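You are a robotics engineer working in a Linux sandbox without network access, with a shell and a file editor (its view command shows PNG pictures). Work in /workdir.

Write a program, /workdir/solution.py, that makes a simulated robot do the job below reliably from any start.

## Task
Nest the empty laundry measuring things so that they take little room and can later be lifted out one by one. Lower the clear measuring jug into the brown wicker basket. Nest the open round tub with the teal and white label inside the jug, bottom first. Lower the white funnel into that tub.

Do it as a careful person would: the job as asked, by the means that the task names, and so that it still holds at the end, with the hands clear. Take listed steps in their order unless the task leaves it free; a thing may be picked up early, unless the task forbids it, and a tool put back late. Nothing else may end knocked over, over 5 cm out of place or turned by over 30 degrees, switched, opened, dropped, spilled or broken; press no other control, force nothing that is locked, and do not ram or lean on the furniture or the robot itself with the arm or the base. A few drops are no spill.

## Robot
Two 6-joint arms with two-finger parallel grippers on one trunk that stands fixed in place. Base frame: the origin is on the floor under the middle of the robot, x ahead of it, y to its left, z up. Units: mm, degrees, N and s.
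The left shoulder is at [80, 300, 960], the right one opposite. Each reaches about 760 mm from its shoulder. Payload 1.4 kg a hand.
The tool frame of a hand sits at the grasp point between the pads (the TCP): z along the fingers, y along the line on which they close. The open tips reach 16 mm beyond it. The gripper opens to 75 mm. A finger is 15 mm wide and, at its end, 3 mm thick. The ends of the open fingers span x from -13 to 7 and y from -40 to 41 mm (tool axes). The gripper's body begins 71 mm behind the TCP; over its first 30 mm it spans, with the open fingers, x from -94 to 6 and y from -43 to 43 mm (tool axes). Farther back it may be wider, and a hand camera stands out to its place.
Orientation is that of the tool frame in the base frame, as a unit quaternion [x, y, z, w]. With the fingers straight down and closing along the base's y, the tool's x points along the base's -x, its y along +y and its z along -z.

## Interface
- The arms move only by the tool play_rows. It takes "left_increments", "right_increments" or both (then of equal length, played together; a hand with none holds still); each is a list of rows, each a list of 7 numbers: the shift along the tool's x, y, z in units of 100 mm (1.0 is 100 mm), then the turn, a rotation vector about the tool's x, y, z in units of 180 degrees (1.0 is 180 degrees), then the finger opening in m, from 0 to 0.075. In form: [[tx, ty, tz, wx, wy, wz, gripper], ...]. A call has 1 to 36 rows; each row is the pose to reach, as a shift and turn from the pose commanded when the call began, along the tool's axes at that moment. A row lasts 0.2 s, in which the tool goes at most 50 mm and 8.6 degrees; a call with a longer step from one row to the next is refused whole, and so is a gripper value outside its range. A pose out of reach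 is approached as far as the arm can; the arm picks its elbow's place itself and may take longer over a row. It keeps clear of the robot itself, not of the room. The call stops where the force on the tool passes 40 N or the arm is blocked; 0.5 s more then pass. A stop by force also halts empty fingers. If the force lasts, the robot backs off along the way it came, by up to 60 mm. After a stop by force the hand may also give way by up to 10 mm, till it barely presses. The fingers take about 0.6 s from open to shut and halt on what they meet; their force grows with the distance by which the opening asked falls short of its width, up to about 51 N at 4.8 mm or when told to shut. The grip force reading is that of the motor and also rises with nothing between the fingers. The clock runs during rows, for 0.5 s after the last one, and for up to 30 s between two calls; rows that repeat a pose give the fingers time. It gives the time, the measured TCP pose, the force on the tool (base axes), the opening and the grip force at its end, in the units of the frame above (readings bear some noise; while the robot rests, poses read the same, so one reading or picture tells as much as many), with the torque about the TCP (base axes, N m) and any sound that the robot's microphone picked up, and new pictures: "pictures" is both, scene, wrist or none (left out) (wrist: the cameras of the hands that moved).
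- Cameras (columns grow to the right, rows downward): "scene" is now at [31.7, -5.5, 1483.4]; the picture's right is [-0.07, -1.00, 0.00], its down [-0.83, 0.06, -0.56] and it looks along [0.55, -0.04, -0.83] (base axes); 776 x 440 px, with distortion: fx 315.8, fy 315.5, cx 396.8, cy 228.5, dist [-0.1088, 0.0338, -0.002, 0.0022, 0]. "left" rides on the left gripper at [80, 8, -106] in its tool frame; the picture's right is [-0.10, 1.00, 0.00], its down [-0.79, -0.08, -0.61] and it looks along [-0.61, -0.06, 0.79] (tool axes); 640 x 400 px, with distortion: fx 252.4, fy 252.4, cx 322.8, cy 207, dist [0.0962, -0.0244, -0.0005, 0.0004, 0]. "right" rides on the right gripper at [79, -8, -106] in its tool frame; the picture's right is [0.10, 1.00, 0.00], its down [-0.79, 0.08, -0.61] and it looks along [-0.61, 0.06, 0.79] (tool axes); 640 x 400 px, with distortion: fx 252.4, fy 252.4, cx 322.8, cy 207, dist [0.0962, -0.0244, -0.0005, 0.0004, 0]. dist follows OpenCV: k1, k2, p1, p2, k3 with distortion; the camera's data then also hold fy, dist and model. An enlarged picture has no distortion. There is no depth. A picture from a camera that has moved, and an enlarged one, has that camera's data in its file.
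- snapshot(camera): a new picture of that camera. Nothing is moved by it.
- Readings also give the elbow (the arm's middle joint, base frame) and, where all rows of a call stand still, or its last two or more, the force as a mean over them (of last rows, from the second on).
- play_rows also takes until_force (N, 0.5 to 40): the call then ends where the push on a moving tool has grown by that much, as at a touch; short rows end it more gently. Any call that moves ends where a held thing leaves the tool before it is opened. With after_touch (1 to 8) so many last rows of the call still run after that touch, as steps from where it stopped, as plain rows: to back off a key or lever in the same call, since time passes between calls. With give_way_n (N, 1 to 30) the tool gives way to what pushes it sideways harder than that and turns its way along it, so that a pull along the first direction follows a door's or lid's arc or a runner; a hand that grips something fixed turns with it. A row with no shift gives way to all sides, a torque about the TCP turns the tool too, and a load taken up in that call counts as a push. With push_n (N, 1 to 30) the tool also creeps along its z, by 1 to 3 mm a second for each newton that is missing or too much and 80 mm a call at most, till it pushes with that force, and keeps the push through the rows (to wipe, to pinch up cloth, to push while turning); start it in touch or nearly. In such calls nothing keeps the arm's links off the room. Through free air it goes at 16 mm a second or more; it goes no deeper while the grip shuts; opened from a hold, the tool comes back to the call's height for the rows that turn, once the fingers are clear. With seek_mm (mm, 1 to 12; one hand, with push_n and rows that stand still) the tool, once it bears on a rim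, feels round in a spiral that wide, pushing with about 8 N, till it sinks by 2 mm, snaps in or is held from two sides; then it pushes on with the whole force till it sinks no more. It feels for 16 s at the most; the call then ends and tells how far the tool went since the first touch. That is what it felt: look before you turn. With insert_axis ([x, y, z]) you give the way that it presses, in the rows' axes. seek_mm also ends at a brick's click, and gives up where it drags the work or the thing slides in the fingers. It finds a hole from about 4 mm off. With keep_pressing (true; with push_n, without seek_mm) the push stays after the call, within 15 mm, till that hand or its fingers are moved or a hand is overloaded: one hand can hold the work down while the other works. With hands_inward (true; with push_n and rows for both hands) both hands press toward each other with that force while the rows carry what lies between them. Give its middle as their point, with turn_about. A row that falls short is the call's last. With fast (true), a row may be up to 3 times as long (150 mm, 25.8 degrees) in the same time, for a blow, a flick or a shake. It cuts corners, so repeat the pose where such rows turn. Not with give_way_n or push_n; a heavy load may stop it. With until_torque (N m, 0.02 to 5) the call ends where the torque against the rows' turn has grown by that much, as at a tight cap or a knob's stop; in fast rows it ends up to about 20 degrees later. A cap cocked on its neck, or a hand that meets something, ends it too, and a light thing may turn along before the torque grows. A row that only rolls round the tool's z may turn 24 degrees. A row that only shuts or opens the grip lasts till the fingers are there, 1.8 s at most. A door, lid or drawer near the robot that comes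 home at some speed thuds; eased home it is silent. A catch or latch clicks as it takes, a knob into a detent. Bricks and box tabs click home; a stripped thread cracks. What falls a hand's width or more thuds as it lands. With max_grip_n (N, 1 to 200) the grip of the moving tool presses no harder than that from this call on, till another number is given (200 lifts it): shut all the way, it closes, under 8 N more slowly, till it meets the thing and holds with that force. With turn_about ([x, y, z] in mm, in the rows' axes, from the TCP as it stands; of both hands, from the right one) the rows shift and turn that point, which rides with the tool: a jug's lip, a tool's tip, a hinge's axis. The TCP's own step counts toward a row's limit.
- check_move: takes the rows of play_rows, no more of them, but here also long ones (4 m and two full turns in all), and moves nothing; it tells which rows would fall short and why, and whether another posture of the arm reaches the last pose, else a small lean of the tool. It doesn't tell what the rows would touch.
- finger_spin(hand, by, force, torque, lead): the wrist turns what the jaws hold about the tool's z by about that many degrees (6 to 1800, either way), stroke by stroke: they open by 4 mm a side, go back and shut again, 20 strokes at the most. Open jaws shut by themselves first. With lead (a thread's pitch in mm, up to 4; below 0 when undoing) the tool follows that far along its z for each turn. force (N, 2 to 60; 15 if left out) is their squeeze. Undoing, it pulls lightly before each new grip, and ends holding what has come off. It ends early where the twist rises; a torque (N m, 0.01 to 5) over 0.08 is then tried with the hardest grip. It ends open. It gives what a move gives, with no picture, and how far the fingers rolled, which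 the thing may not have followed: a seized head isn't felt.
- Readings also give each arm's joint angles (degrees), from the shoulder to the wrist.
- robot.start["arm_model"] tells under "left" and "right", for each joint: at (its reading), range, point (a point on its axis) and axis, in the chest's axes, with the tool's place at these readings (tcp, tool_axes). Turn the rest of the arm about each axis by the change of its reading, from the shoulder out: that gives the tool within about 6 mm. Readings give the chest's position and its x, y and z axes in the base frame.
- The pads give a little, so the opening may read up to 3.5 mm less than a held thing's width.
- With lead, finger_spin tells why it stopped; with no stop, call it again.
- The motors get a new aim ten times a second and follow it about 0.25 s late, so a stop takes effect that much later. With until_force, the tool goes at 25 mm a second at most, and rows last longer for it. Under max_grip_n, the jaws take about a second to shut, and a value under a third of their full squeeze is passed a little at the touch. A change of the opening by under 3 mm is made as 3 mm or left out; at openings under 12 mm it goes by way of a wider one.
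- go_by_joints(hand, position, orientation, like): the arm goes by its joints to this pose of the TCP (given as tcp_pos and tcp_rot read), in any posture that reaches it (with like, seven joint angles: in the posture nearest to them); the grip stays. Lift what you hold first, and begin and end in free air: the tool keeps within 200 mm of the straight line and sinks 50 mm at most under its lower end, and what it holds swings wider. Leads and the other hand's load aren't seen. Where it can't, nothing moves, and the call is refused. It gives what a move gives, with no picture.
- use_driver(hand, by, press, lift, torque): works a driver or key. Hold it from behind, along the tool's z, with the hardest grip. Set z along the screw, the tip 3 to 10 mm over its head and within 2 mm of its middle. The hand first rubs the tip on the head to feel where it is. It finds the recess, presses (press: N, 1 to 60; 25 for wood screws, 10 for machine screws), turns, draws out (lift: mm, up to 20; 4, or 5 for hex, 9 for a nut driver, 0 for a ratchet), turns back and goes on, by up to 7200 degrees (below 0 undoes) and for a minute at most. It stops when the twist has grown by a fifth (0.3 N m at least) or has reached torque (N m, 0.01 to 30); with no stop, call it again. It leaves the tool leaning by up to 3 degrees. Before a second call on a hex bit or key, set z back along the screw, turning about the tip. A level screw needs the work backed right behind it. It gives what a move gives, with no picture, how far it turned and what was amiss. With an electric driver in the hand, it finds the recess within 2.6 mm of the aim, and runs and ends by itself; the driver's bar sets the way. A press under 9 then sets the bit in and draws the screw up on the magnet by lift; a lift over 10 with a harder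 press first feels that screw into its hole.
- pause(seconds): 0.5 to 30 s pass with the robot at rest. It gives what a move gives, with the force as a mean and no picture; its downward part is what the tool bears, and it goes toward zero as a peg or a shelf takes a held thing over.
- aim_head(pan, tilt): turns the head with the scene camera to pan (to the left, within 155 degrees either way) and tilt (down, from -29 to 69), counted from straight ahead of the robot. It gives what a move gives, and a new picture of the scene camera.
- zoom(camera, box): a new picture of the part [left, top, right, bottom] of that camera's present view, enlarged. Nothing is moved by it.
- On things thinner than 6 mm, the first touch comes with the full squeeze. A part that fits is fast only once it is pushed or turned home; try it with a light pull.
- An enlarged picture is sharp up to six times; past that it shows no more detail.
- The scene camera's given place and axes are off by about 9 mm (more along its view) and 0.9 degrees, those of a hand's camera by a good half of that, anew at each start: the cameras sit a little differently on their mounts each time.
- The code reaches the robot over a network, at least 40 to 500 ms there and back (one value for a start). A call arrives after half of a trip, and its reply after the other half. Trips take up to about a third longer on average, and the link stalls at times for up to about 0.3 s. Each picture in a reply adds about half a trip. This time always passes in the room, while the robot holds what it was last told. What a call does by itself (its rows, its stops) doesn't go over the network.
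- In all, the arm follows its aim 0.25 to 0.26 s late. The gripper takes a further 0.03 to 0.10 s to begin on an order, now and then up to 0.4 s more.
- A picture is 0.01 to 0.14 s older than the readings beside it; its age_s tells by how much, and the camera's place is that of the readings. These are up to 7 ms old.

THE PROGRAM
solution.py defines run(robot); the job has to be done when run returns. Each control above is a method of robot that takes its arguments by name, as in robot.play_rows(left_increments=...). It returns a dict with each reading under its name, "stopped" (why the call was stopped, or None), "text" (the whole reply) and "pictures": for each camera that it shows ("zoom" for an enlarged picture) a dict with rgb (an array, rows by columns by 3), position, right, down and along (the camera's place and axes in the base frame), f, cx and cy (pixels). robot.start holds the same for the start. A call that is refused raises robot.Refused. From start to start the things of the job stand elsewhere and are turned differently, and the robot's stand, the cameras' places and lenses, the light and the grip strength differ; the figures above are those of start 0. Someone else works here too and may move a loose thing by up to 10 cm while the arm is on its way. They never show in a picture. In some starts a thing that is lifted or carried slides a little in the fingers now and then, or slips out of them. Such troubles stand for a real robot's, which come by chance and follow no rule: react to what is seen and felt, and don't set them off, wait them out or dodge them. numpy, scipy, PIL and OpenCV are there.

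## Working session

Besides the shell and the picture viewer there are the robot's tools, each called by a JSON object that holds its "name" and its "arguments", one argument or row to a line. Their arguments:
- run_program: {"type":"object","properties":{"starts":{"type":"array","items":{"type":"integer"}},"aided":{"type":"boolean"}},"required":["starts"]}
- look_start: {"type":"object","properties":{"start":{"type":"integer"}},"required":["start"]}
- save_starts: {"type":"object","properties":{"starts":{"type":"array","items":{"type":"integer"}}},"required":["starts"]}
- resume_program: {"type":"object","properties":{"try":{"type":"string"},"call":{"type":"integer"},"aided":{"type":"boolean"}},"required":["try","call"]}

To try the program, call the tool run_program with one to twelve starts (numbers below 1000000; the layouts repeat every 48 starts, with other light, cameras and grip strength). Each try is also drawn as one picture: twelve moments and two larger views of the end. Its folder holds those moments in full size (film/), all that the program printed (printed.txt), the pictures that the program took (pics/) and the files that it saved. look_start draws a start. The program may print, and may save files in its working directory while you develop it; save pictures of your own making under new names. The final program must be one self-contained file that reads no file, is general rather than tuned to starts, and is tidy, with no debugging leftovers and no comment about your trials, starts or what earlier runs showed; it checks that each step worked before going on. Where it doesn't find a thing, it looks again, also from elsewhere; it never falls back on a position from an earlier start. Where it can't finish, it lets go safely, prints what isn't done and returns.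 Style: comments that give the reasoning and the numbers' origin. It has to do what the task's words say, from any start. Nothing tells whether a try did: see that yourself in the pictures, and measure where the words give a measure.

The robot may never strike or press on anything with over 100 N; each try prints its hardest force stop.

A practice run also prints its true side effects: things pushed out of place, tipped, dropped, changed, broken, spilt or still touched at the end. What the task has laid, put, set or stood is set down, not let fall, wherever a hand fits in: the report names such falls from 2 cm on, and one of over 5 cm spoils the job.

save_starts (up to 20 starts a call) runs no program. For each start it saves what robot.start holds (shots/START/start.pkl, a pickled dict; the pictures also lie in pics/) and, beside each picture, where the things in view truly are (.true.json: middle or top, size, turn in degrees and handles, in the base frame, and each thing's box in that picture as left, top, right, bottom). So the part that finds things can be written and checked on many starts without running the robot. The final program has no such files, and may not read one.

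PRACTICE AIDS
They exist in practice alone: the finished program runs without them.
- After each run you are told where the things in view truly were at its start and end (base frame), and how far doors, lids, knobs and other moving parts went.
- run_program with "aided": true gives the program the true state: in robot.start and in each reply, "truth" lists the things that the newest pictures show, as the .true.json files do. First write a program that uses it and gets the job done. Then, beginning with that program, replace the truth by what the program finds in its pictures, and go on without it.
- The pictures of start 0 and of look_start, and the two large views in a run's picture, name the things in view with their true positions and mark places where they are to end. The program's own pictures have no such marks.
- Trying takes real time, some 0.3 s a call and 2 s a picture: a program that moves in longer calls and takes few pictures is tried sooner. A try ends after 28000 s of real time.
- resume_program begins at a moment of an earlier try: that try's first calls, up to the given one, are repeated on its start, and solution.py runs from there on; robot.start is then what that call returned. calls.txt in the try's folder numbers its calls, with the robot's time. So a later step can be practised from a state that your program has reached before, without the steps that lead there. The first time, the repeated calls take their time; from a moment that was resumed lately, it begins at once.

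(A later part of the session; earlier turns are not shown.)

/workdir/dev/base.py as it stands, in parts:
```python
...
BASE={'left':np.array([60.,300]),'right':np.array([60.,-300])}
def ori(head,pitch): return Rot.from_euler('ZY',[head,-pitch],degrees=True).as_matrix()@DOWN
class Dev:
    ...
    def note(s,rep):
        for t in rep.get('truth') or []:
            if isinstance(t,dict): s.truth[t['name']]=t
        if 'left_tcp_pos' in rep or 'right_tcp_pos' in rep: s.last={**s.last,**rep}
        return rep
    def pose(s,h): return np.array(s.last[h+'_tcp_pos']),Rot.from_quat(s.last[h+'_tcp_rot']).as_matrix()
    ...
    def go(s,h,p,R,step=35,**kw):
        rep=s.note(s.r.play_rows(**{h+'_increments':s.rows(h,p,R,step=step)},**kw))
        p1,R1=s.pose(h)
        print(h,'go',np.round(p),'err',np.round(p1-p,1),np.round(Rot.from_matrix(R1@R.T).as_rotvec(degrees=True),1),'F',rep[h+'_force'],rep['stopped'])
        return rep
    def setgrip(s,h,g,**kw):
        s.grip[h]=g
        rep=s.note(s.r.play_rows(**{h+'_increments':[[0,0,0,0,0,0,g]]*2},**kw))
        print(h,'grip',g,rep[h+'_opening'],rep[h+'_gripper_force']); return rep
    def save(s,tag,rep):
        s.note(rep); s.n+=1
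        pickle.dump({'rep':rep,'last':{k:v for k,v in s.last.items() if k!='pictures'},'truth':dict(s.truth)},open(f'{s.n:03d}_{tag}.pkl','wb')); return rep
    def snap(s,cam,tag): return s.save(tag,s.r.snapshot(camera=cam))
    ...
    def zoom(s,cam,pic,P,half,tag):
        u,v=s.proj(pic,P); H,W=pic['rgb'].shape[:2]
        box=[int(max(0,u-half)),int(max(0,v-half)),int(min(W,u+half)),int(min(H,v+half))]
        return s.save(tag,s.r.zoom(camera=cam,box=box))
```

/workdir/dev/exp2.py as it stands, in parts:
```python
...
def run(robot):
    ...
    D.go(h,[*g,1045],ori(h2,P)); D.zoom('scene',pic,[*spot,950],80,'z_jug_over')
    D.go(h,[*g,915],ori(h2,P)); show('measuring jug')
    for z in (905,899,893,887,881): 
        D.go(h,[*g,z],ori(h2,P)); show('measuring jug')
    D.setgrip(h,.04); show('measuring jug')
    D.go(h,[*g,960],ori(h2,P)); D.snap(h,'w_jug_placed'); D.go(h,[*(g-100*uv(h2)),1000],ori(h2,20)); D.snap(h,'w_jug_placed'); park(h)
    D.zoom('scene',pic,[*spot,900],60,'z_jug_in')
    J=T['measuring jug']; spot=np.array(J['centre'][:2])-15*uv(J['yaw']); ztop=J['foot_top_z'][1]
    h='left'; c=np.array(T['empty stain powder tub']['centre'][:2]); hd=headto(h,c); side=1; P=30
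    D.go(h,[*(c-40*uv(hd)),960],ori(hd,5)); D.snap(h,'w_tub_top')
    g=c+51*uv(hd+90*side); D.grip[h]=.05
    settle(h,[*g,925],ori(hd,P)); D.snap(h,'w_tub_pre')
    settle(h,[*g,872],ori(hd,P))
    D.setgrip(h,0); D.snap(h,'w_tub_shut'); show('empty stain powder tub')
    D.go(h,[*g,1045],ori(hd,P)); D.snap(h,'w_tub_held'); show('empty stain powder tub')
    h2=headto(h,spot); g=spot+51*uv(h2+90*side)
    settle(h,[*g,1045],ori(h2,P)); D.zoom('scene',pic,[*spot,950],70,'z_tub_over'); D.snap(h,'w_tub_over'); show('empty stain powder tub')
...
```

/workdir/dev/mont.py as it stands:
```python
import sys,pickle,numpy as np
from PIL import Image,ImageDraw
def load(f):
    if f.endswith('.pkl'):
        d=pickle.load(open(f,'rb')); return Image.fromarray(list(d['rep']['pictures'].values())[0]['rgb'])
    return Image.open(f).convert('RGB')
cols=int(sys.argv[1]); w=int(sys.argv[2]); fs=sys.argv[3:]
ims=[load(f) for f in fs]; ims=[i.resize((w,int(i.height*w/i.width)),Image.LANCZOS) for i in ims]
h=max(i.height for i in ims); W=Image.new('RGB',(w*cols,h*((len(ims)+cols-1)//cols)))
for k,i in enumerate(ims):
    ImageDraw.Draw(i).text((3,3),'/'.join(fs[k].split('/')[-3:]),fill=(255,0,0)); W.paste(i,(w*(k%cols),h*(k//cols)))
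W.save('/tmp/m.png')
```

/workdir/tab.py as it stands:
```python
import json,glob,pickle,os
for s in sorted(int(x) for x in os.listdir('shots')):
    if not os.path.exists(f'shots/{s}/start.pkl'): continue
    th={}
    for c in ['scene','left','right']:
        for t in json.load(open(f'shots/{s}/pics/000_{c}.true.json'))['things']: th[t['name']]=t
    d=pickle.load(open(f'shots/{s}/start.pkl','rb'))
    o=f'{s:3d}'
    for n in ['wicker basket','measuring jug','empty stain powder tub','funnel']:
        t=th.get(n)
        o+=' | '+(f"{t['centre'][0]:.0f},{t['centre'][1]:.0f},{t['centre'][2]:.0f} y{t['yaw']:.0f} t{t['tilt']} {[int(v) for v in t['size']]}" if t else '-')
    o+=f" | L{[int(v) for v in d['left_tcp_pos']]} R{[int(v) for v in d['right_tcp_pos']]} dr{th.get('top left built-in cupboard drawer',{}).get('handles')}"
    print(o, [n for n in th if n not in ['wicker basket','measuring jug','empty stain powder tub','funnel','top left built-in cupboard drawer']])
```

```bash
cd /workdir/runs/006_start0; sed -e "s/'name': //; s/'centre': //; s/'foot_top_z'://; s/, 'handles.*//; s/empty stain powder //" printed.txt | sed -n 5,75p | cut -c1-130; ls *.pkl | tr '\n' ' '; python3 /workdir/dev/mont.py 3 600 *z_jug_over* *z_jug_in* *z_tub_over* *z_tub_low* *z_tub_in* *z_fun_over* *z_fun_in* *w_tub_top* *w_tub_over*
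```

```text
right go [ 477. -359.  945.] err [-8.5  2.1 -3. ] [ 0.6  0.7 -0.3] F [-0.6, 0.8, -0.7] None
right go [ 477. -359.  945.] err [ 2.  -0.9 -0.2] [ 0.  -0.2  0.2] F [-7.5, 1.6, -1.5] None
right go [ 477. -359.  887.] err [2.7 0.2 4.4] [-0.2 -0.5  0.3] F [-2.6, -0.2, 1.8] None
right go [ 477. -359.  887.] err [1.4 0.6 0.1] [-0.2 -0.1  0.3] F [-0.1, -0.9, 1.3] None
right grip 0 3.1 51.2
   TRUE {'measuring jug', [468.0, -291.0, 823.0], 'yaw': 148.0, 'tilt': 1,  [749.0, 898.0]
right go [ 477. -359. 1045.] err [ -4.4  -2.2 -17.2] [-0.7  2.7 -0.8] F [-4.6, 0.4, -5.6] None
   TRUE {'measuring jug', [457.0, -303.0, 957.0], 'yaw': 146.0, 'tilt': 7,  [878.0, 1037.0]
right go [ 490.  -77. 1045.] err [-0.1 -2.4  3.4] [-1.3 -0.6 -0.4] F [-7.9, -4.8, -7.3] None
right go [490. -77. 915.] err [2.6 3.5 6.9] [ 0.  -0.8  0.3] F [-1.3, -0.7, 0.7] None
   TRUE {'measuring jug', [450.0, -29.0, 849.0], 'yaw': -178.0, 'tilt': 6,  [767.0, 931.0]
right go [490. -77. 905.] err [1.4 2.  1.6] [-0.1 -0.2  0.2] F [-1.8, -0.5, 0.6] None
   TRUE {'measuring jug', [447.0, -30.0, 834.0], 'yaw': -178.0, 'tilt': 6,  [753.0, 916.0]
right go [490. -77. 899.] err [3.4 3.6 4.9] [ 1.6 -0.6  0.4] F [0.5, 1.3, 2.3] None
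   TRUE {'measuring jug', [449.0, -26.0, 833.0], 'yaw': -178.0, 'tilt': 4,  [753.0, 913.0]
right go [490. -77. 893.] err [2.4 3.6 9.6] [ 1.5 -0.9  0. ] F [-0.3, -1.2, 4.8] None
   TRUE {'measuring jug', [449.0, -26.0, 833.0], 'yaw': -179.0, 'tilt': 4,  [754.0, 912.0]
right go [490. -77. 887.] err [ 3.2  1.7 13. ] [ 1.5 -1.1 -0.1] F [-3.0, -2.9, 7.3] None
   TRUE {'measuring jug', [450.0, -27.0, 832.0], 'yaw': -179.0, 'tilt': 3,  [755.0, 909.0]
right go [490. -77. 881.] err [ 6.8  1.1 15.1] [ 1.4 -1.8 -0.3] F [-3.4, -4.2, 13.2] None
   TRUE {'measuring jug', [452.0, -27.0, 831.0], 'yaw': -179.0, 'tilt': 1,  [757.0, 905.0]
right grip 0.04 40.6 0.0
   TRUE {'measuring jug', [457.0, -31.0, 831.0], 'yaw': 174.0, 'tilt': 1,  [757.0, 905.0]
right go [490. -77. 960.] err [ -3.4  -2.  -14.3] [-1.5  1.   0.1] F [-1.5, -0.9, -2.7] None
right go [ 408. -133. 1000.] err [1.3 3.  0.3] [ 0.2 -0.1  0.3] F [5.4, 2.0, 1.4] None
right go [ 207. -385.  980.] err [-0.7 -2.   5.3] [-0.7 -0.9 -0.1] F [3.6, 0.0, 2.0] None
left go [473. 312. 960.] err [-4.5 -0.5 -2.7] [-0.3 -0.   0.1] F [-9.7, -0.5, -4.7] None
left go [512. 364. 925.] err [ 3.  -3.1 -5.3] [-0.5  1.3 -0.3] F [9.0, 1.0, 0.5] None
left go [512. 364. 925.] err [ 0.4 -1.7  1.7] [-0.1 -0.  -0.3] F [4.7, -0.5, 1.0] None
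left go [512. 364. 872.] err [ 2.3  1.1 10.1] [ 0.4 -1.6  0. ] F [0.0, 0.4, 1.6] None
left go [512. 364. 872.] err [-0.9  0.2 -1.4] [ 0.1 -0.1 -0.2] F [-6.5, -0.9, 0.0] None
left grip 0 3.4 51.3
   TRUE {'tub', [513.0, 314.0, 813.0], 'yaw': -11.0, 'tilt': 0,  [750.0, 876.0]}
left go [ 512.  364. 1045.] err [ -6.3   1.5 -19. ] [0.5 3.6 0.3] F [-9.6, -2.0, -9.7] None
   TRUE {'tub', [504.0, 320.0, 964.0], 'yaw': -10.0, 'tilt': 5,  [897.0, 1032.0]}
left go [ 506.    5. 1045.] err [-1.3 50.8 -6.1] [2.5 0.2 5. ] F [-5.2, 2.3, -6.2] None
left go [ 506.    5. 1045.] err [-0.9 49.6 -6.6] [2.6 0.1 4.8] F [-3.9, 2.2, -4.6] None
   TRUE {'tub', [481.0, 17.0, 975.0], 'yaw': -46.0, 'tilt': 5,  [907.0, 1044.0]}
left go [ 499.  -46. 1040.] err [ 5.3 96.6 -2.2] [ 2.6 -0.   4.4] F [-0.3, 1.1, -3.6] None
   TRUE {'tub', [480.0, 14.0, 975.0], 'yaw': -47.0, 'tilt': 5,  [906.0, 1043.0]}
   jug [459.0, -32.0, 830.0] 0
left go [499. -46. 980.] err [ 0.1 38.9 26.9] [ 0.9 -0.2  1.6] F [0.9, -0.3, -2.2] None
   TRUE {'tub', [472.0, -46.0, 943.0], 'yaw': -50.0, 'tilt': 3,  [877.0, 1010.0]}
   jug [459.0, -32.0, 830.0] 0
left go [499. -46. 930.] err [4.3 0.7 1.9] [ 0.9 -0.4  0.1] F [-6.1, 5.1, -5.1] None
   TRUE {'tub', [476.0, -80.0, 866.0], 'yaw': -51.0, 'tilt': 3,  [799.0, 932.0]}
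   jug [460.0, -75.0, 830.0] 0
left go [499. -46. 915.] err [  1.    0.3 -17.2] [1.4 1.  0.1] F [1.4, -0.7, -5.7] None
   TRUE {'tub', [471.0, -80.0, 833.0], 'yaw': -51.0, 'tilt': 4,  [766.0, 900.0]}
   jug [457.0, -78.0, 831.0] 0
left go [499. -46. 905.] err [-1.4  0.8 -4.9] [0.4 0.5 0.3] F [7.6, -5.9, -4.5] None
   TRUE {'tub', [469.0, -80.0, 835.0], 'yaw': -51.0, 'tilt': 3,  [769.0, 901.0]}
   jug [457.0, -78.0, 830.0] 0
left go [499. -46. 897.] err [-1.3  0.5  2.3] [0.1 0.1 0.3] F [0.7, 0.1, -5.9] None
   TRUE {'tub', [470.0, -81.0, 835.0], 'yaw': -51.0, 'tilt': 3,  [769.0, 900.0]}
   jug [457.0, -78.0, 830.0] 0
left go [499. -46. 890.] err [ 0.  -1.1  8. ] [-0.4 -0.5 -0.1] F [7.1, -6.4, -1.4] None
   TRUE {'tub', [472.0, -83.0, 833.0], 'yaw': -51.0, 'tilt': 2,  [768.0, 899.0]}
   jug [457.0, -79.0, 831.0] 0
left go [499. -46. 883.] err [ 0.2 -1.3 14.2] [-0.7 -1.  -0.1] F [0.5, -1.2, 0.8] None
   TRUE {'tub', [473.0, -83.0, 833.0], 'yaw': -51.0, 'tilt': 3,  [768.0, 898.0]}
   jug [457.0, -79.0, 831.0] 0
left go [496. -50. 897.] err [ 8.8 -7.7 11.4] [-3.1 -2.1 -0.6] F [-4.2, 4.3, -1.5] None
   TRUE {'tub', [472.0, -81.0, 825.0], 'yaw': -54.0, 'tilt': 0,  [762.0, 887.0]}
left go [496. -50. 980.] err [-1.4 -4.   7.6] [-2.5 -1.  -0.3] F [-2.4, 3.4, 0.1] None
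left go [207. 385. 980.] err [ 1.6 -2.2  5.3] [1.2 0.1 0.6] F [2.5, -0.9, 1.3] None
   TRUE {'tub', [472.0, -81.0, 825.0], 'yaw': -54.0, 'tilt': 0,  [762.0, 887.0]}
right go [ 578. -557.  890.] err [-0.9  2.9  2.6] [ 0.4 -0.3 -0.2] F [-9.6, 5.1, -1.4] None
right go [ 578. -557.  890.] err [ 0.7  0.9 -2.2] [ 0.5 -0.1  0.1] F [-10.5, 4.4, -1.9] None
right go [ 578. -557.  828.] err [ 2.  -1.8  6.7] [-0.4 -0.3  0.1] F [4.6, -1.6, 2.1] None
right go [ 578. -557.  828.] err [-2.1  0.5 -5.6] [0.1 0.5 0.2] F [1.5, -0.1, 1.8] None
001_scene.pkl 002_z_empty.pkl 003_w_jug_pre.pkl 004_w_jug_at.pkl 005_w_jug_shut.pkl 006_w_jug_held.pkl 007_z_jug_over.pkl 008_w_jug_placed.pkl 009_w_jug_placed.pkl 010_z_jug_in.pkl 011_w_tub_top.pkl 012_w_tub_pre.pkl 013_w_tub_shut.pkl 014_w_tub_held.pkl 015_z_tub_over.pkl 016_w_tub_over.pkl 017_z_tub_low.pkl 018_w_tub_low.pkl 019_w_tub_placed.pkl 020_z_tub_in.pkl 021_w_fun_pre.pkl 022_w_fun_at.pkl 023_w_fun_shut.pkl 024_w_fun_held.pkl 025_z_fun_over.pkl 026_w_fun_over.pkl 027_w_fun_down.pkl 028_w_fun_down.pkl 029_w_fun_down.pkl 030_w_fun_down.pkl 031_w_fun_down.pkl 032_w_fun_down.pkl 033_w_fun_down.pkl 034_w_fun_down.pkl 035_w_fun_placed.pkl 036_z_fun_in.pkl 
```

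View /tmp/m.png

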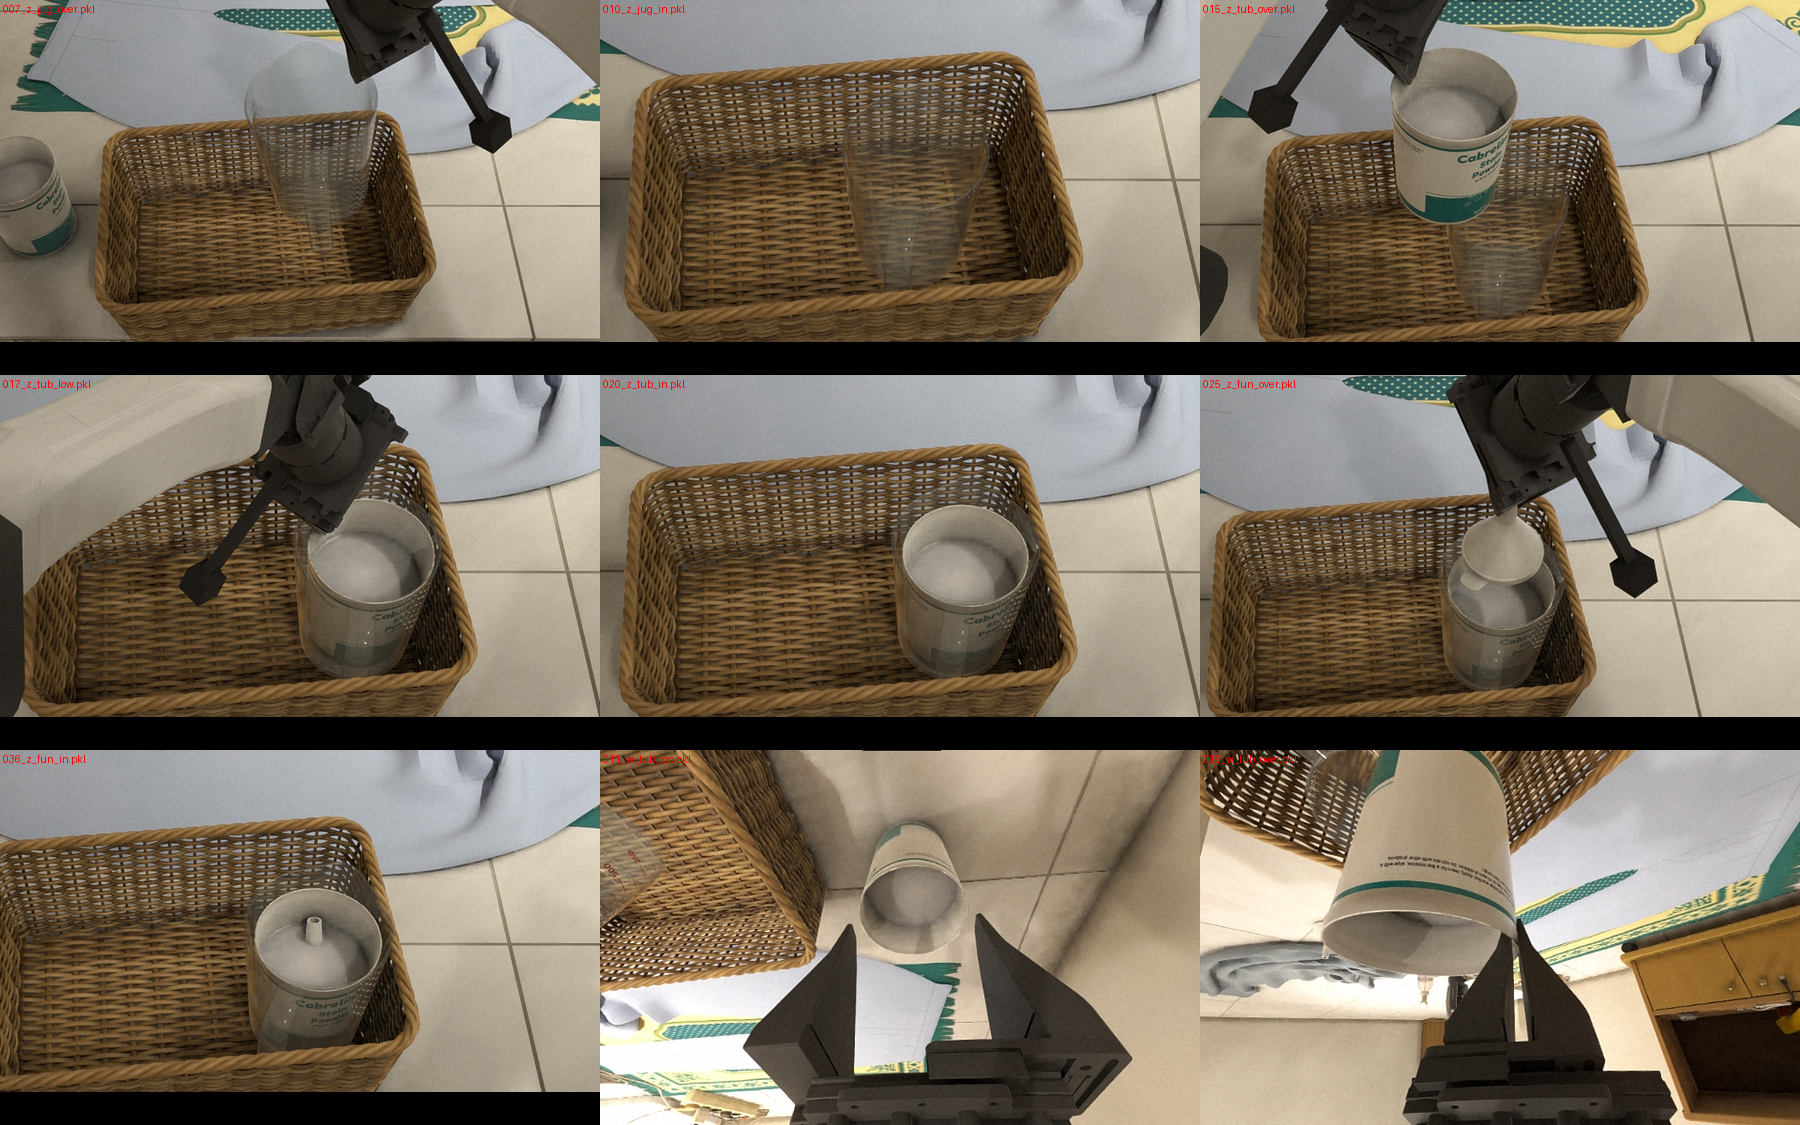

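View /workdir/runs/006_start0/film.png

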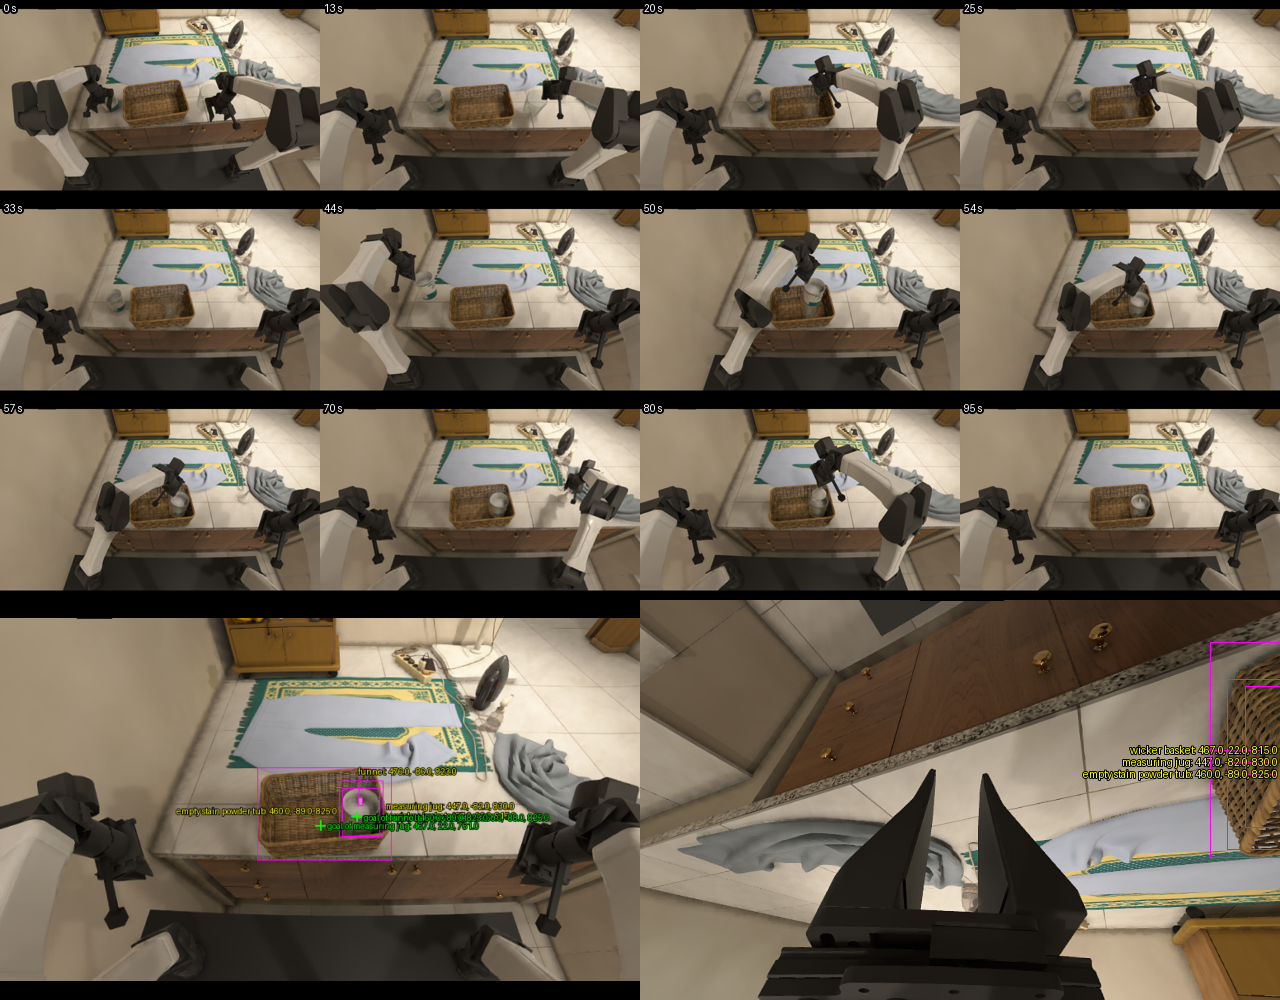

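```bash
cd /workdir/runs/006_start0; sed -e "s/'name': //; s/'centre': //; s/'foot_top_z'://; s/, 'handles.*//; s/empty stain powder //" printed.txt | sed -n 76,81p | cut -c1-130; python3 /workdir/dev/mont.py 4 480 003* 005* 006* 008* 012* 013* 018* 019* 021* 023* 026* 035*; head -5 calls.txt
```

```text
right grip 0 16.4 51.3
   TRUE {'funnel', [578.0, -551.0, 793.0], 'yaw': 85.0, 'tilt': 0,  [750.0, 836.0]}
right go [ 525. -531. 1010.] err [  1.7  -1.2 -14.7] [0.4 1.2 0.2] F [-3.6, 1.8, -3.0] None
   TRUE {'funnel', [529.0, -527.0, 966.0], 'yaw': 85.0, 'tilt': 4,  [920.0, 1012.0]}
right go [ 472.  -81. 1000.] err [ 1.4 -0.6  6.7] [-0.1 -1.   0.1] F [-7.8, -4.3, -5.7] None
right go [ 472.  -81. 1000.] err [0.6 0.3 4.6] [ 0.1 -0.8 -0.2] F [2.4, 0.2, 3.7] None
1 1.2 s play_rows
2 3.0 s play_rows
3 4.2 s play_rows
4 5.8 s play_rows
5 6.9 s aim_head
```

View /tmp/m.png

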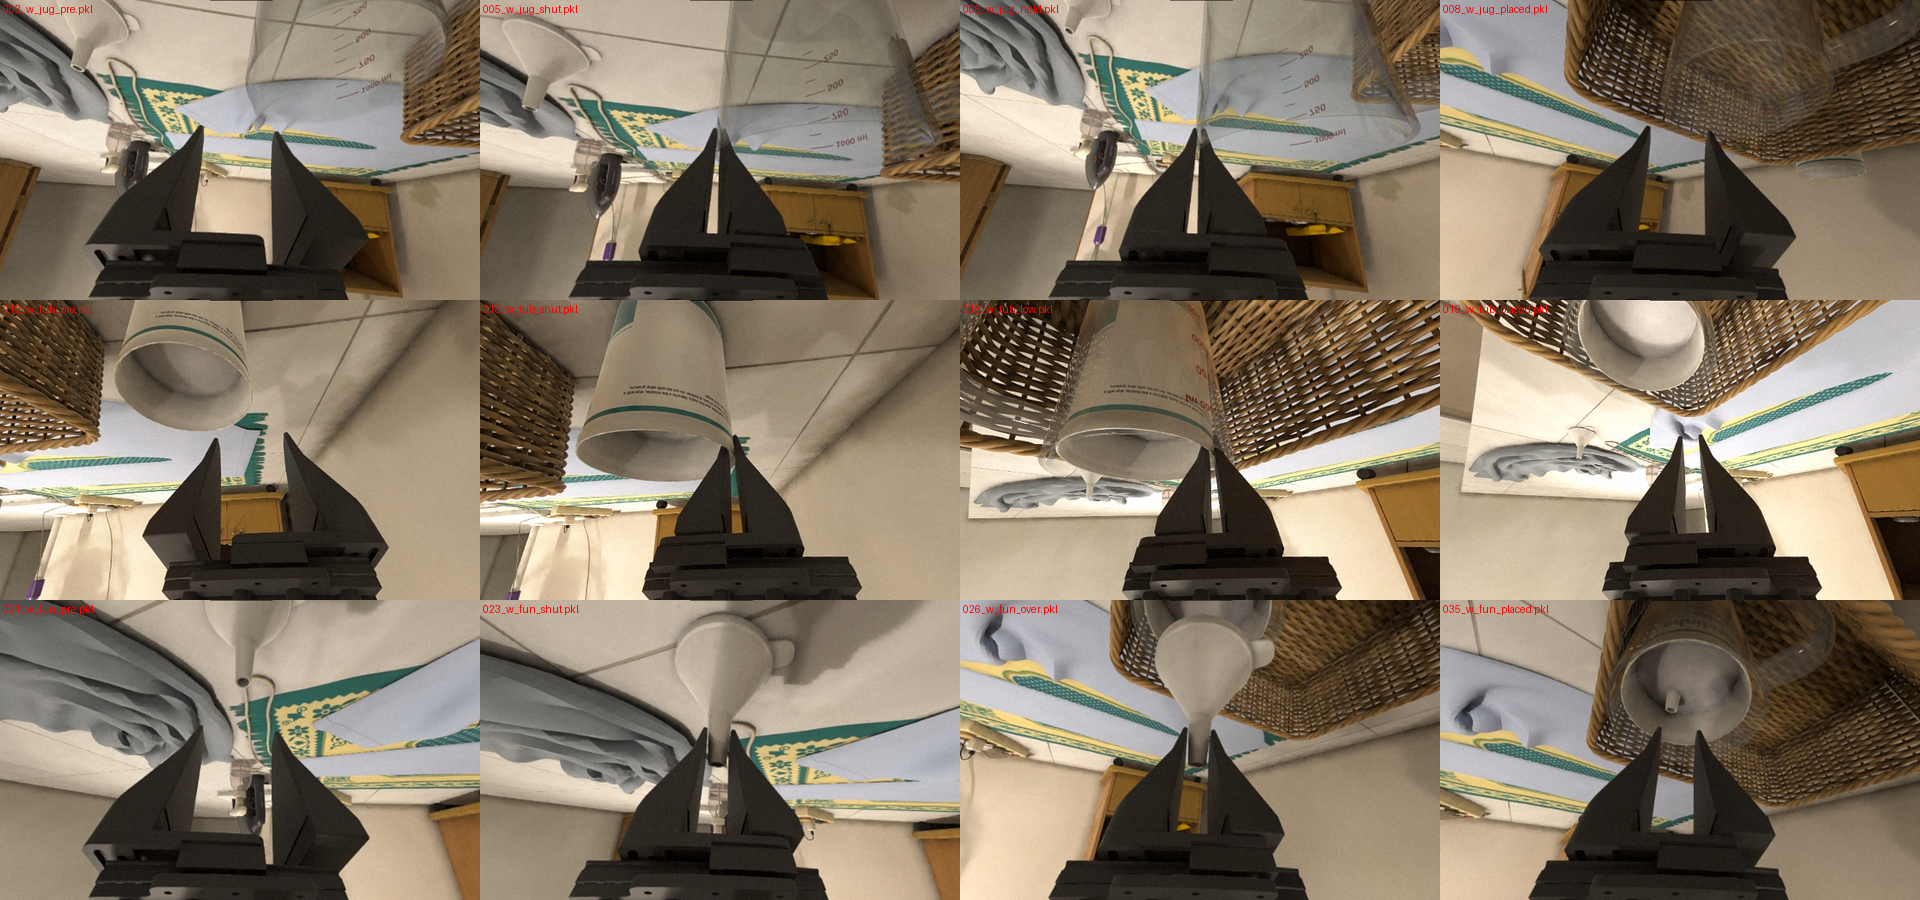

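```bash
cd /workdir
grep -n "" runs/006_start0/calls.txt | sed -n 88,104p | tr '\n' ';'; ls runs/006_start0/pics | grep png | tail -22 | tr '\n' ' '; ls runs/006_start0/film; python3 -c "
from PIL import Image
import glob
im=Image.open('runs/006_start0/film.png').crop((300,760,600,860)).resize((1200,400),Image.LANCZOS); im.save('/tmp/m.png')"
```

```text
88:88 70.9 s play_rows;89:89 71.0 s snapshot;90:90 72.4 s play_rows;91:91 72.5 s snapshot;92:92 72.7 s snapshot;93:93 74.5 s play_rows;94:94 74.7 s snapshot;95:95 74.8 s snapshot;96:96 78.0 s play_rows;97:97 79.2 s play_rows;98:98 79.2 s zoom;99:99 79.4 s snapshot;100:100 79.6 s snapshot;101:101 80.6 s play_rows;102:102 80.7 s snapshot;103:103 81.8 s play_rows;104:104 81.9 s snapshot;084_left.png 087_scene.png 088_zoom.png 091_right.png 095_right.png 097_right.png 098_scene.png 100_right.png 101_scene.png 104_zoom.png 105_right.png 106_scene.png 108_right.png 110_right.png 112_right.png 114_right.png 117_right.png 119_right.png 121_right.png 123_right.png 127_right.png 129_zoom.png 00_0s.png
01_13s.png
02_20s.png
03_25s.png
04_33s.png
05_44s.png
06_50s.png
07_54s.png
08_57s.png
09_70s.png
10_80s.png
11_95s.png
```

View /tmp/m.png

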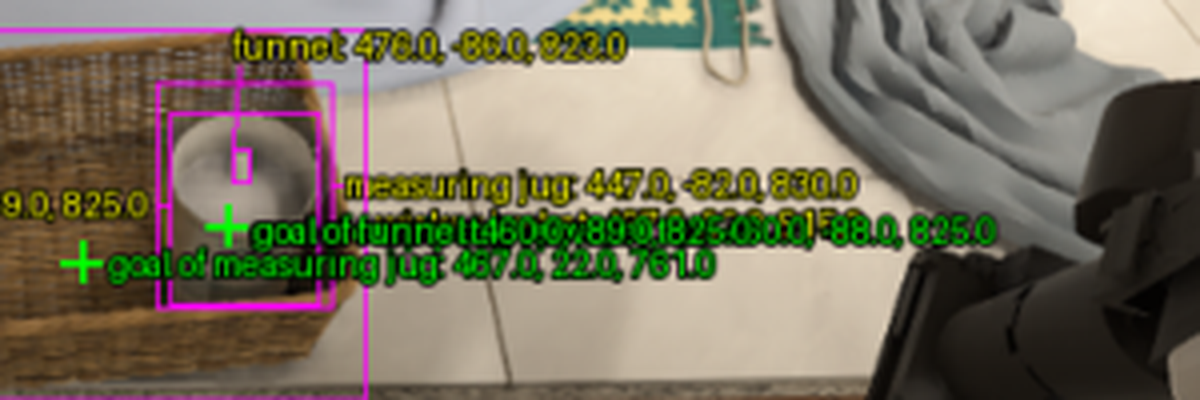

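```bash
cd /workdir; cat > dev/exp3.py <<'E'
def run(robot):
    D=Dev(robot); T=D.truth; h='right'; D.grip[h]=0
    D.note(robot.pause(seconds=0.5)); D.snap('scene','s'); D.snap(h,'w')
    p,R=D.pose(h)
    def st():
        D.snap(h,'w'); F=T['funnel']; U=T['empty stain powder tub']; print('   F',F['centre'],F['yaw'],F['tilt'],F['foot_top_z'],'tub',U['centre'],U['tilt'])
        return np.array(U['centre'])-F['centre']
    for z in (990,980,974,970,950,930,915,900,890,880,870,860,850,840):
        d=st(); p=D.pose(h)[0]
        D.go(h,[p[0]+d[0],p[1]+d[1],z],R,step=10)
        if D.last[h+'_force'][2]>9: break
    st()
    D.setgrip(h,.03); st(); D.go(h,D.pose(h)[0]+[0,0,120],R); st()
E
cat dev/base.py dev/exp3.py > solution.py
```

```text
(no output)
```

{"name": "resume_program", "arguments": {
  "try": "runs/006_start0",
  "call": 100,
  "aided": true
}}

```text
start 0: the program ran to its end; ended at 97 s after 28 calls; force stops 0; side effects: none; picture: runs/007_start0/film.png
truly, at the start (base frame, mm): measuring jug middle [464.0, -292.0, 822.0], turned 149.0 degrees; wicker basket middle [467.0, 22.0, 815.0], turned 96.0 degrees; empty stain powder tub middle [513.0, 313.0, 813.0], turned -12.0 degrees; funnel middle [579.0, -550.0, 792.0], turned 86.0 degrees; top left built-in cupboard drawer middle [559.0, 313.0, 556.0], slid to 0.0 (shut 0.0, open 353.0)
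truly, at the end (base frame, mm): measuring jug middle [458.0, -77.0, 830.0], turned 172.0 degrees; wicker basket middle [467.0, 22.0, 815.0], turned 96.0 degrees; empty stain powder tub middle [474.0, -80.0, 825.0], turned -54.0 degrees; funnel middle [474.0, -79.0, 862.0], turned 139.0 degrees
truly, parts that move: top left built-in cupboard drawer slides from 0 (shut) to 353 (open) mm: 0 at the start, 0 to 0 on the way, 0 at the end; top right built-in cupboard drawer slides from 0 (shut) to 353 (open) mm: 0 at the start, 0 to 0 on the way, 0 at the end
   F [468.0, -73.0, 974.0] 139.0 1 [930.0, 1018.0] tub [472.0, -81.0, 825.0] 0
right go [476. -89. 990.] err [-2.2  2.8 -2.4] [-0.2  0.6 -0.2] F [1.0, 0.2, 1.9] None
   F [469.0, -77.0, 959.0] 139.0 1 [915.0, 1002.0] tub [472.0, -81.0, 825.0] 0
right go [477. -90. 980.] err [-0.1  0.4 -1.2] [-0.4  0.4  0.3] F [3.7, 1.9, 2.6] None
   F [472.0, -80.0, 949.0] 139.0 1 [905.0, 993.0] tub [472.0, -81.0, 825.0] 0
right go [477. -91. 974.] err [ 0.9 -0.3 -3.8] [-0.1  0.3  0.1] F [8.8, 4.0, 2.9] None
   F [472.0, -82.0, 939.0] 139.0 1 [895.0, 983.0] tub [472.0, -81.0, 825.0] 0
right go [478. -90. 970.] err [ 0.   0.  -1.5] [0.1 0.1 0.2] F [6.2, 3.9, 1.6] None
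   F [473.0, -81.0, 939.0] 139.0 1 [895.0, 982.0] tub [472.0, -81.0, 825.0] 0
right go [476. -90. 950.] err [ 0.9 -0.2  3.5] [ 0.2 -0.1 -0.1] F [3.7, 2.3, 2.2] None
   F [473.0, -81.0, 924.0] 139.0 1 [880.0, 968.0] tub [472.0, -81.0, 825.0] 0
right go [476. -91. 930.] err [-0.4  0.4  2.3] [ 0.4 -0.5 -0. ] F [3.2, 2.2, 2.0] None
   F [472.0, -81.0, 903.0] 139.0 2 [858.0, 947.0] tub [472.0, -81.0, 825.0] 0
right go [476. -90. 915.] err [0.2 0.3 6.2] [ 0.4 -0.4 -0.1] F [0.8, 1.5, 2.5] None
   F [472.0, -81.0, 892.0] 139.0 2 [848.0, 936.0] tub [472.0, -81.0, 825.0] 0
right go [476. -90. 900.] err [ 0.1  0.1 -1.3] [0.2 0.  0.1] F [-2.1, -0.4, 1.8] None
   F [472.0, -80.0, 870.0] 139.0 1 [826.0, 913.0] tub [472.0, -81.0, 825.0] 0
right go [476. -91. 890.] err [0.2 1.1 6.7] [ 0.1  0.  -0.1] F [0.1, 1.0, 4.6] None
   F [472.0, -80.0, 868.0] 139.0 1 [824.0, 911.0] tub [472.0, -81.0, 825.0] 0
right go [476. -91. 880.] err [ 1.7  2.3 10.8] [ 0.7 -0.9  0. ] F [-3.6, -1.3, 10.1] None
   F [474.0, -78.0, 862.0] 139.0 2 [818.0, 907.0] tub [474.0, -80.0, 824.0] 0
right grip 0.03 30.4 0.1
   F [474.0, -79.0, 862.0] 139.0 2 [817.0, 907.0] tub [474.0, -80.0, 825.0] 0
right go [476. -90. 994.] err [ -0.9  -0.7 -15.3] [-0.8  1.2  0.1] F [-4.2, -2.4, -3.5] None
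   F [474.0, -79.0, 862.0] 139.0 2 [817.0, 907.0] tub [474.0, -80.0, 825.0] 0
```

```bash
cd /workdir; cat > dev/exp3.py <<'E'
def uv(a): return np.array([np.cos(np.radians(a)),np.sin(np.radians(a)),0])
def run(robot):
    D=Dev(robot); T=D.truth; h='right'; D.grip[h]=0
    D.note(robot.pause(seconds=0.5)); D.snap('scene','s'); D.snap(h,'w')
    p,R=D.pose(h); t=uv(T['funnel']['yaw']); TILT=16
    R=Rot.from_rotvec(np.cross([0,0,1],t)*TILT,degrees=True).as_matrix()@R
    D.go(h,p+20*t,R)
    def st():
        D.snap(h,'w'); F=T['funnel']; U=T['empty stain powder tub']; print('   F',F['centre'],F['yaw'],F['tilt'],F['foot_top_z'],'tub',U['centre'],U['tilt'])
        return np.array(U['centre'])+42*np.sin(np.radians(F['tilt']))*t-F['centre']
    for z in (990,980,965,940,915,900,890,880,870,860,850,840):
        d=st(); p=D.pose(h)[0]
        D.go(h,[p[0]+d[0],p[1]+d[1],z],R,step=10)
        if D.last[h+'_force'][2]>6: break
    st(); D.save('z',robot.zoom(camera='scene',box=[370,160,490,270]))
    D.setgrip(h,.026); st(); D.go(h,D.pose(h)[0]+[0,0,120],R); st(); D.note(robot.pause(seconds=10)); st()
    D.grip[h]=.03
E
cat dev/base.py dev/exp3.py > solution.py
```

```text
(no output)
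```

{"name": "resume_program", "arguments": {
  "try": "runs/006_start0",
  "call": 100,
  "aided": true
}}

```text
start 0: the program ran to its end; ended at 107 s after 30 calls; force stops 0; side effects: none; picture: runs/008_start0/film.png
truly, at the start (base frame, mm): measuring jug middle [464.0, -292.0, 822.0], turned 149.0 degrees; wicker basket middle [467.0, 22.0, 815.0], turned 96.0 degrees; empty stain powder tub middle [513.0, 313.0, 813.0], turned -12.0 degrees; funnel middle [579.0, -550.0, 792.0], turned 86.0 degrees; top left built-in cupboard drawer middle [559.0, 313.0, 556.0], slid to 0.0 (shut 0.0, open 353.0)
truly, at the end (base frame, mm): measuring jug middle [457.0, -77.0, 830.0], turned 170.0 degrees; wicker basket middle [467.0, 22.0, 815.0], turned 96.0 degrees; empty stain powder tub middle [472.0, -81.0, 825.0], turned -56.0 degrees; funnel middle [463.0, -74.0, 821.0], turned 143.0 degrees
truly, parts that move: top left built-in cupboard drawer slides from 0 (shut) to 353 (open) mm: 0 at the start, 0 to 0 on the way, 0 at the end
right go [ 457.  -68. 1003.] err [ 0.3  2.1 -8.5] [-0.3  1.5  0. ] F [5.3, 3.7, 1.0] None
   F [458.0, -62.0, 965.0] 139.0 16 [911.0, 1019.0] tub [472.0, -81.0, 825.0] 0
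right go [462. -78. 990.] err [-1.6  2.1 -0.5] [-0.2  0.   0. ] F [4.2, 4.9, 1.9] None
   F [461.0, -70.0, 960.0] 139.0 17 [906.0, 1015.0] tub [472.0, -81.0, 825.0] 0
right go [463. -78. 980.] err [-0.3 -0.9  0.7] [-0.3 -0.2  0. ] F [0.8, 0.8, 1.0] None
   F [463.0, -74.0, 952.0] 139.0 18 [898.0, 1006.0] tub [472.0, -81.0, 825.0] 0
right go [461. -78. 965.] err [ 0.5 -0.4  3.4] [ 0.1 -0.3  0.1] F [4.1, 4.0, 1.8] None
   F [463.0, -73.0, 940.0] 139.0 17 [885.0, 994.0] tub [472.0, -81.0, 825.0] 0
right go [462. -78. 940.] err [1.1 0.  7.7] [ 0.8 -1.2  0. ] F [2.5, 2.6, 2.3] None
   F [464.0, -73.0, 919.0] 139.0 18 [864.0, 974.0] tub [472.0, -81.0, 825.0] 0
right go [461. -77. 915.] err [-0.7 -0.1 -1.3] [-0.   0.2  0. ] F [-0.4, 0.0, 1.5] None
   F [462.0, -74.0, 885.0] 139.0 17 [831.0, 939.0] tub [472.0, -81.0, 825.0] 0
right go [461. -77. 900.] err [ 0.3 -0.5  0.3] [-0.1  0.3 -0.1] F [0.0, 1.1, 1.3] None
   F [463.0, -73.0, 872.0] 139.0 17 [818.0, 926.0] tub [472.0, -81.0, 825.0] 0
right go [461. -77. 890.] err [ 0.6 -0.3 -1.3] [ 0.1  0.1 -0.1] F [-3.1, -1.6, 1.0] None
   F [463.0, -73.0, 860.0] 139.0 17 [806.0, 914.0] tub [472.0, -81.0, 825.0] 0
right go [461. -77. 880.] err [1.4 1.  2.8] [ 0.4 -0.3  0. ] F [-0.4, 0.1, 2.7] None
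   F [465.0, -72.0, 854.0] 139.0 17 [800.0, 909.0] tub [472.0, -81.0, 825.0] 0
right go [460. -77. 870.] err [ 3.7  2.8 11.7] [ 0.8 -1.2 -0.1] F [2.0, 1.3, 8.1] None
   F [467.0, -71.0, 854.0] 138.0 18 [798.0, 909.0] tub [474.0, -80.0, 825.0] 0
right grip 0.026 26.4 0.1
   F [463.0, -74.0, 821.0] 143.0 19 [764.0, 877.0] tub [472.0, -81.0, 825.0] 0
right go [ 467.  -76. 1003.] err [ -4.6  -1.7 -28.1] [-2.2  3.2  0.3] F [-1.4, -0.7, -2.9] None
   F [463.0, -74.0, 821.0] 143.0 19 [764.0, 877.0] tub [472.0, -81.0, 825.0] 0
   F [463.0, -74.0, 821.0] 143.0 19 [764.0, 877.0] tub [472.0, -81.0, 825.0] 0
```

```bash
cd /workdir
cat > dev/exp4.py <<'E'
def uv(a): return np.array([np.cos(np.radians(a)),np.sin(np.radians(a))])
def headto(h,c): d=np.array(c[:2])-BASE[h]; return np.degrees(np.arctan2(d[1],d[0]))
def run(robot):
    D=Dev(robot); T=D.truth
    def park(h):
        sg=1 if h=='left' else -1
        D.go(h,[*(BASE[h]+150*uv(25*sg)),960],ori(25*sg,10))
    for h in ('left','right'):
        p,R=D.pose(h); D.go(h,p+[0,0,90],ori(0,15)); park(h)
    pic=D.save('scene',robot.aim_head(pan=0,tilt=55))['pictures']['scene']
    for i,b in enumerate(([150,140,450,310],[370,140,670,310])): D.save(f'tile{i}',robot.zoom(camera='scene',box=b))
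    for n,half in (('measuring jug',50),('funnel',37),('empty stain powder tub',42)):
        D.zoom('scene',pic,T[n]['centre'],half,'z_'+n.split()[-1])
    for h,n,top,r in (('right','measuring jug',895,-59),('right','funnel',835,0),('left','empty stain powder tub',875,51)):
        c=np.array(T[n]['centre'][:2])
        if n=='measuring jug': c=c-15*uv(T[n]['yaw'])
        hd=headto(h,c); g=c+r*uv(hd+90)
        for back,dz,pitch in ((50,85,32),(0,45,40)):
            D.go(h,[*(g-back*uv(hd)),max(top+dz,935 if back else 0)],ori(hd,pitch))
            rep=D.snap(h,'w_'+n.split()[-1])
        D.go(h,[*(g-60*uv(hd)),980],ori(hd,35))
E
cat dev/base.py dev/exp4.py > solution.py
```

```text
(no output)
```

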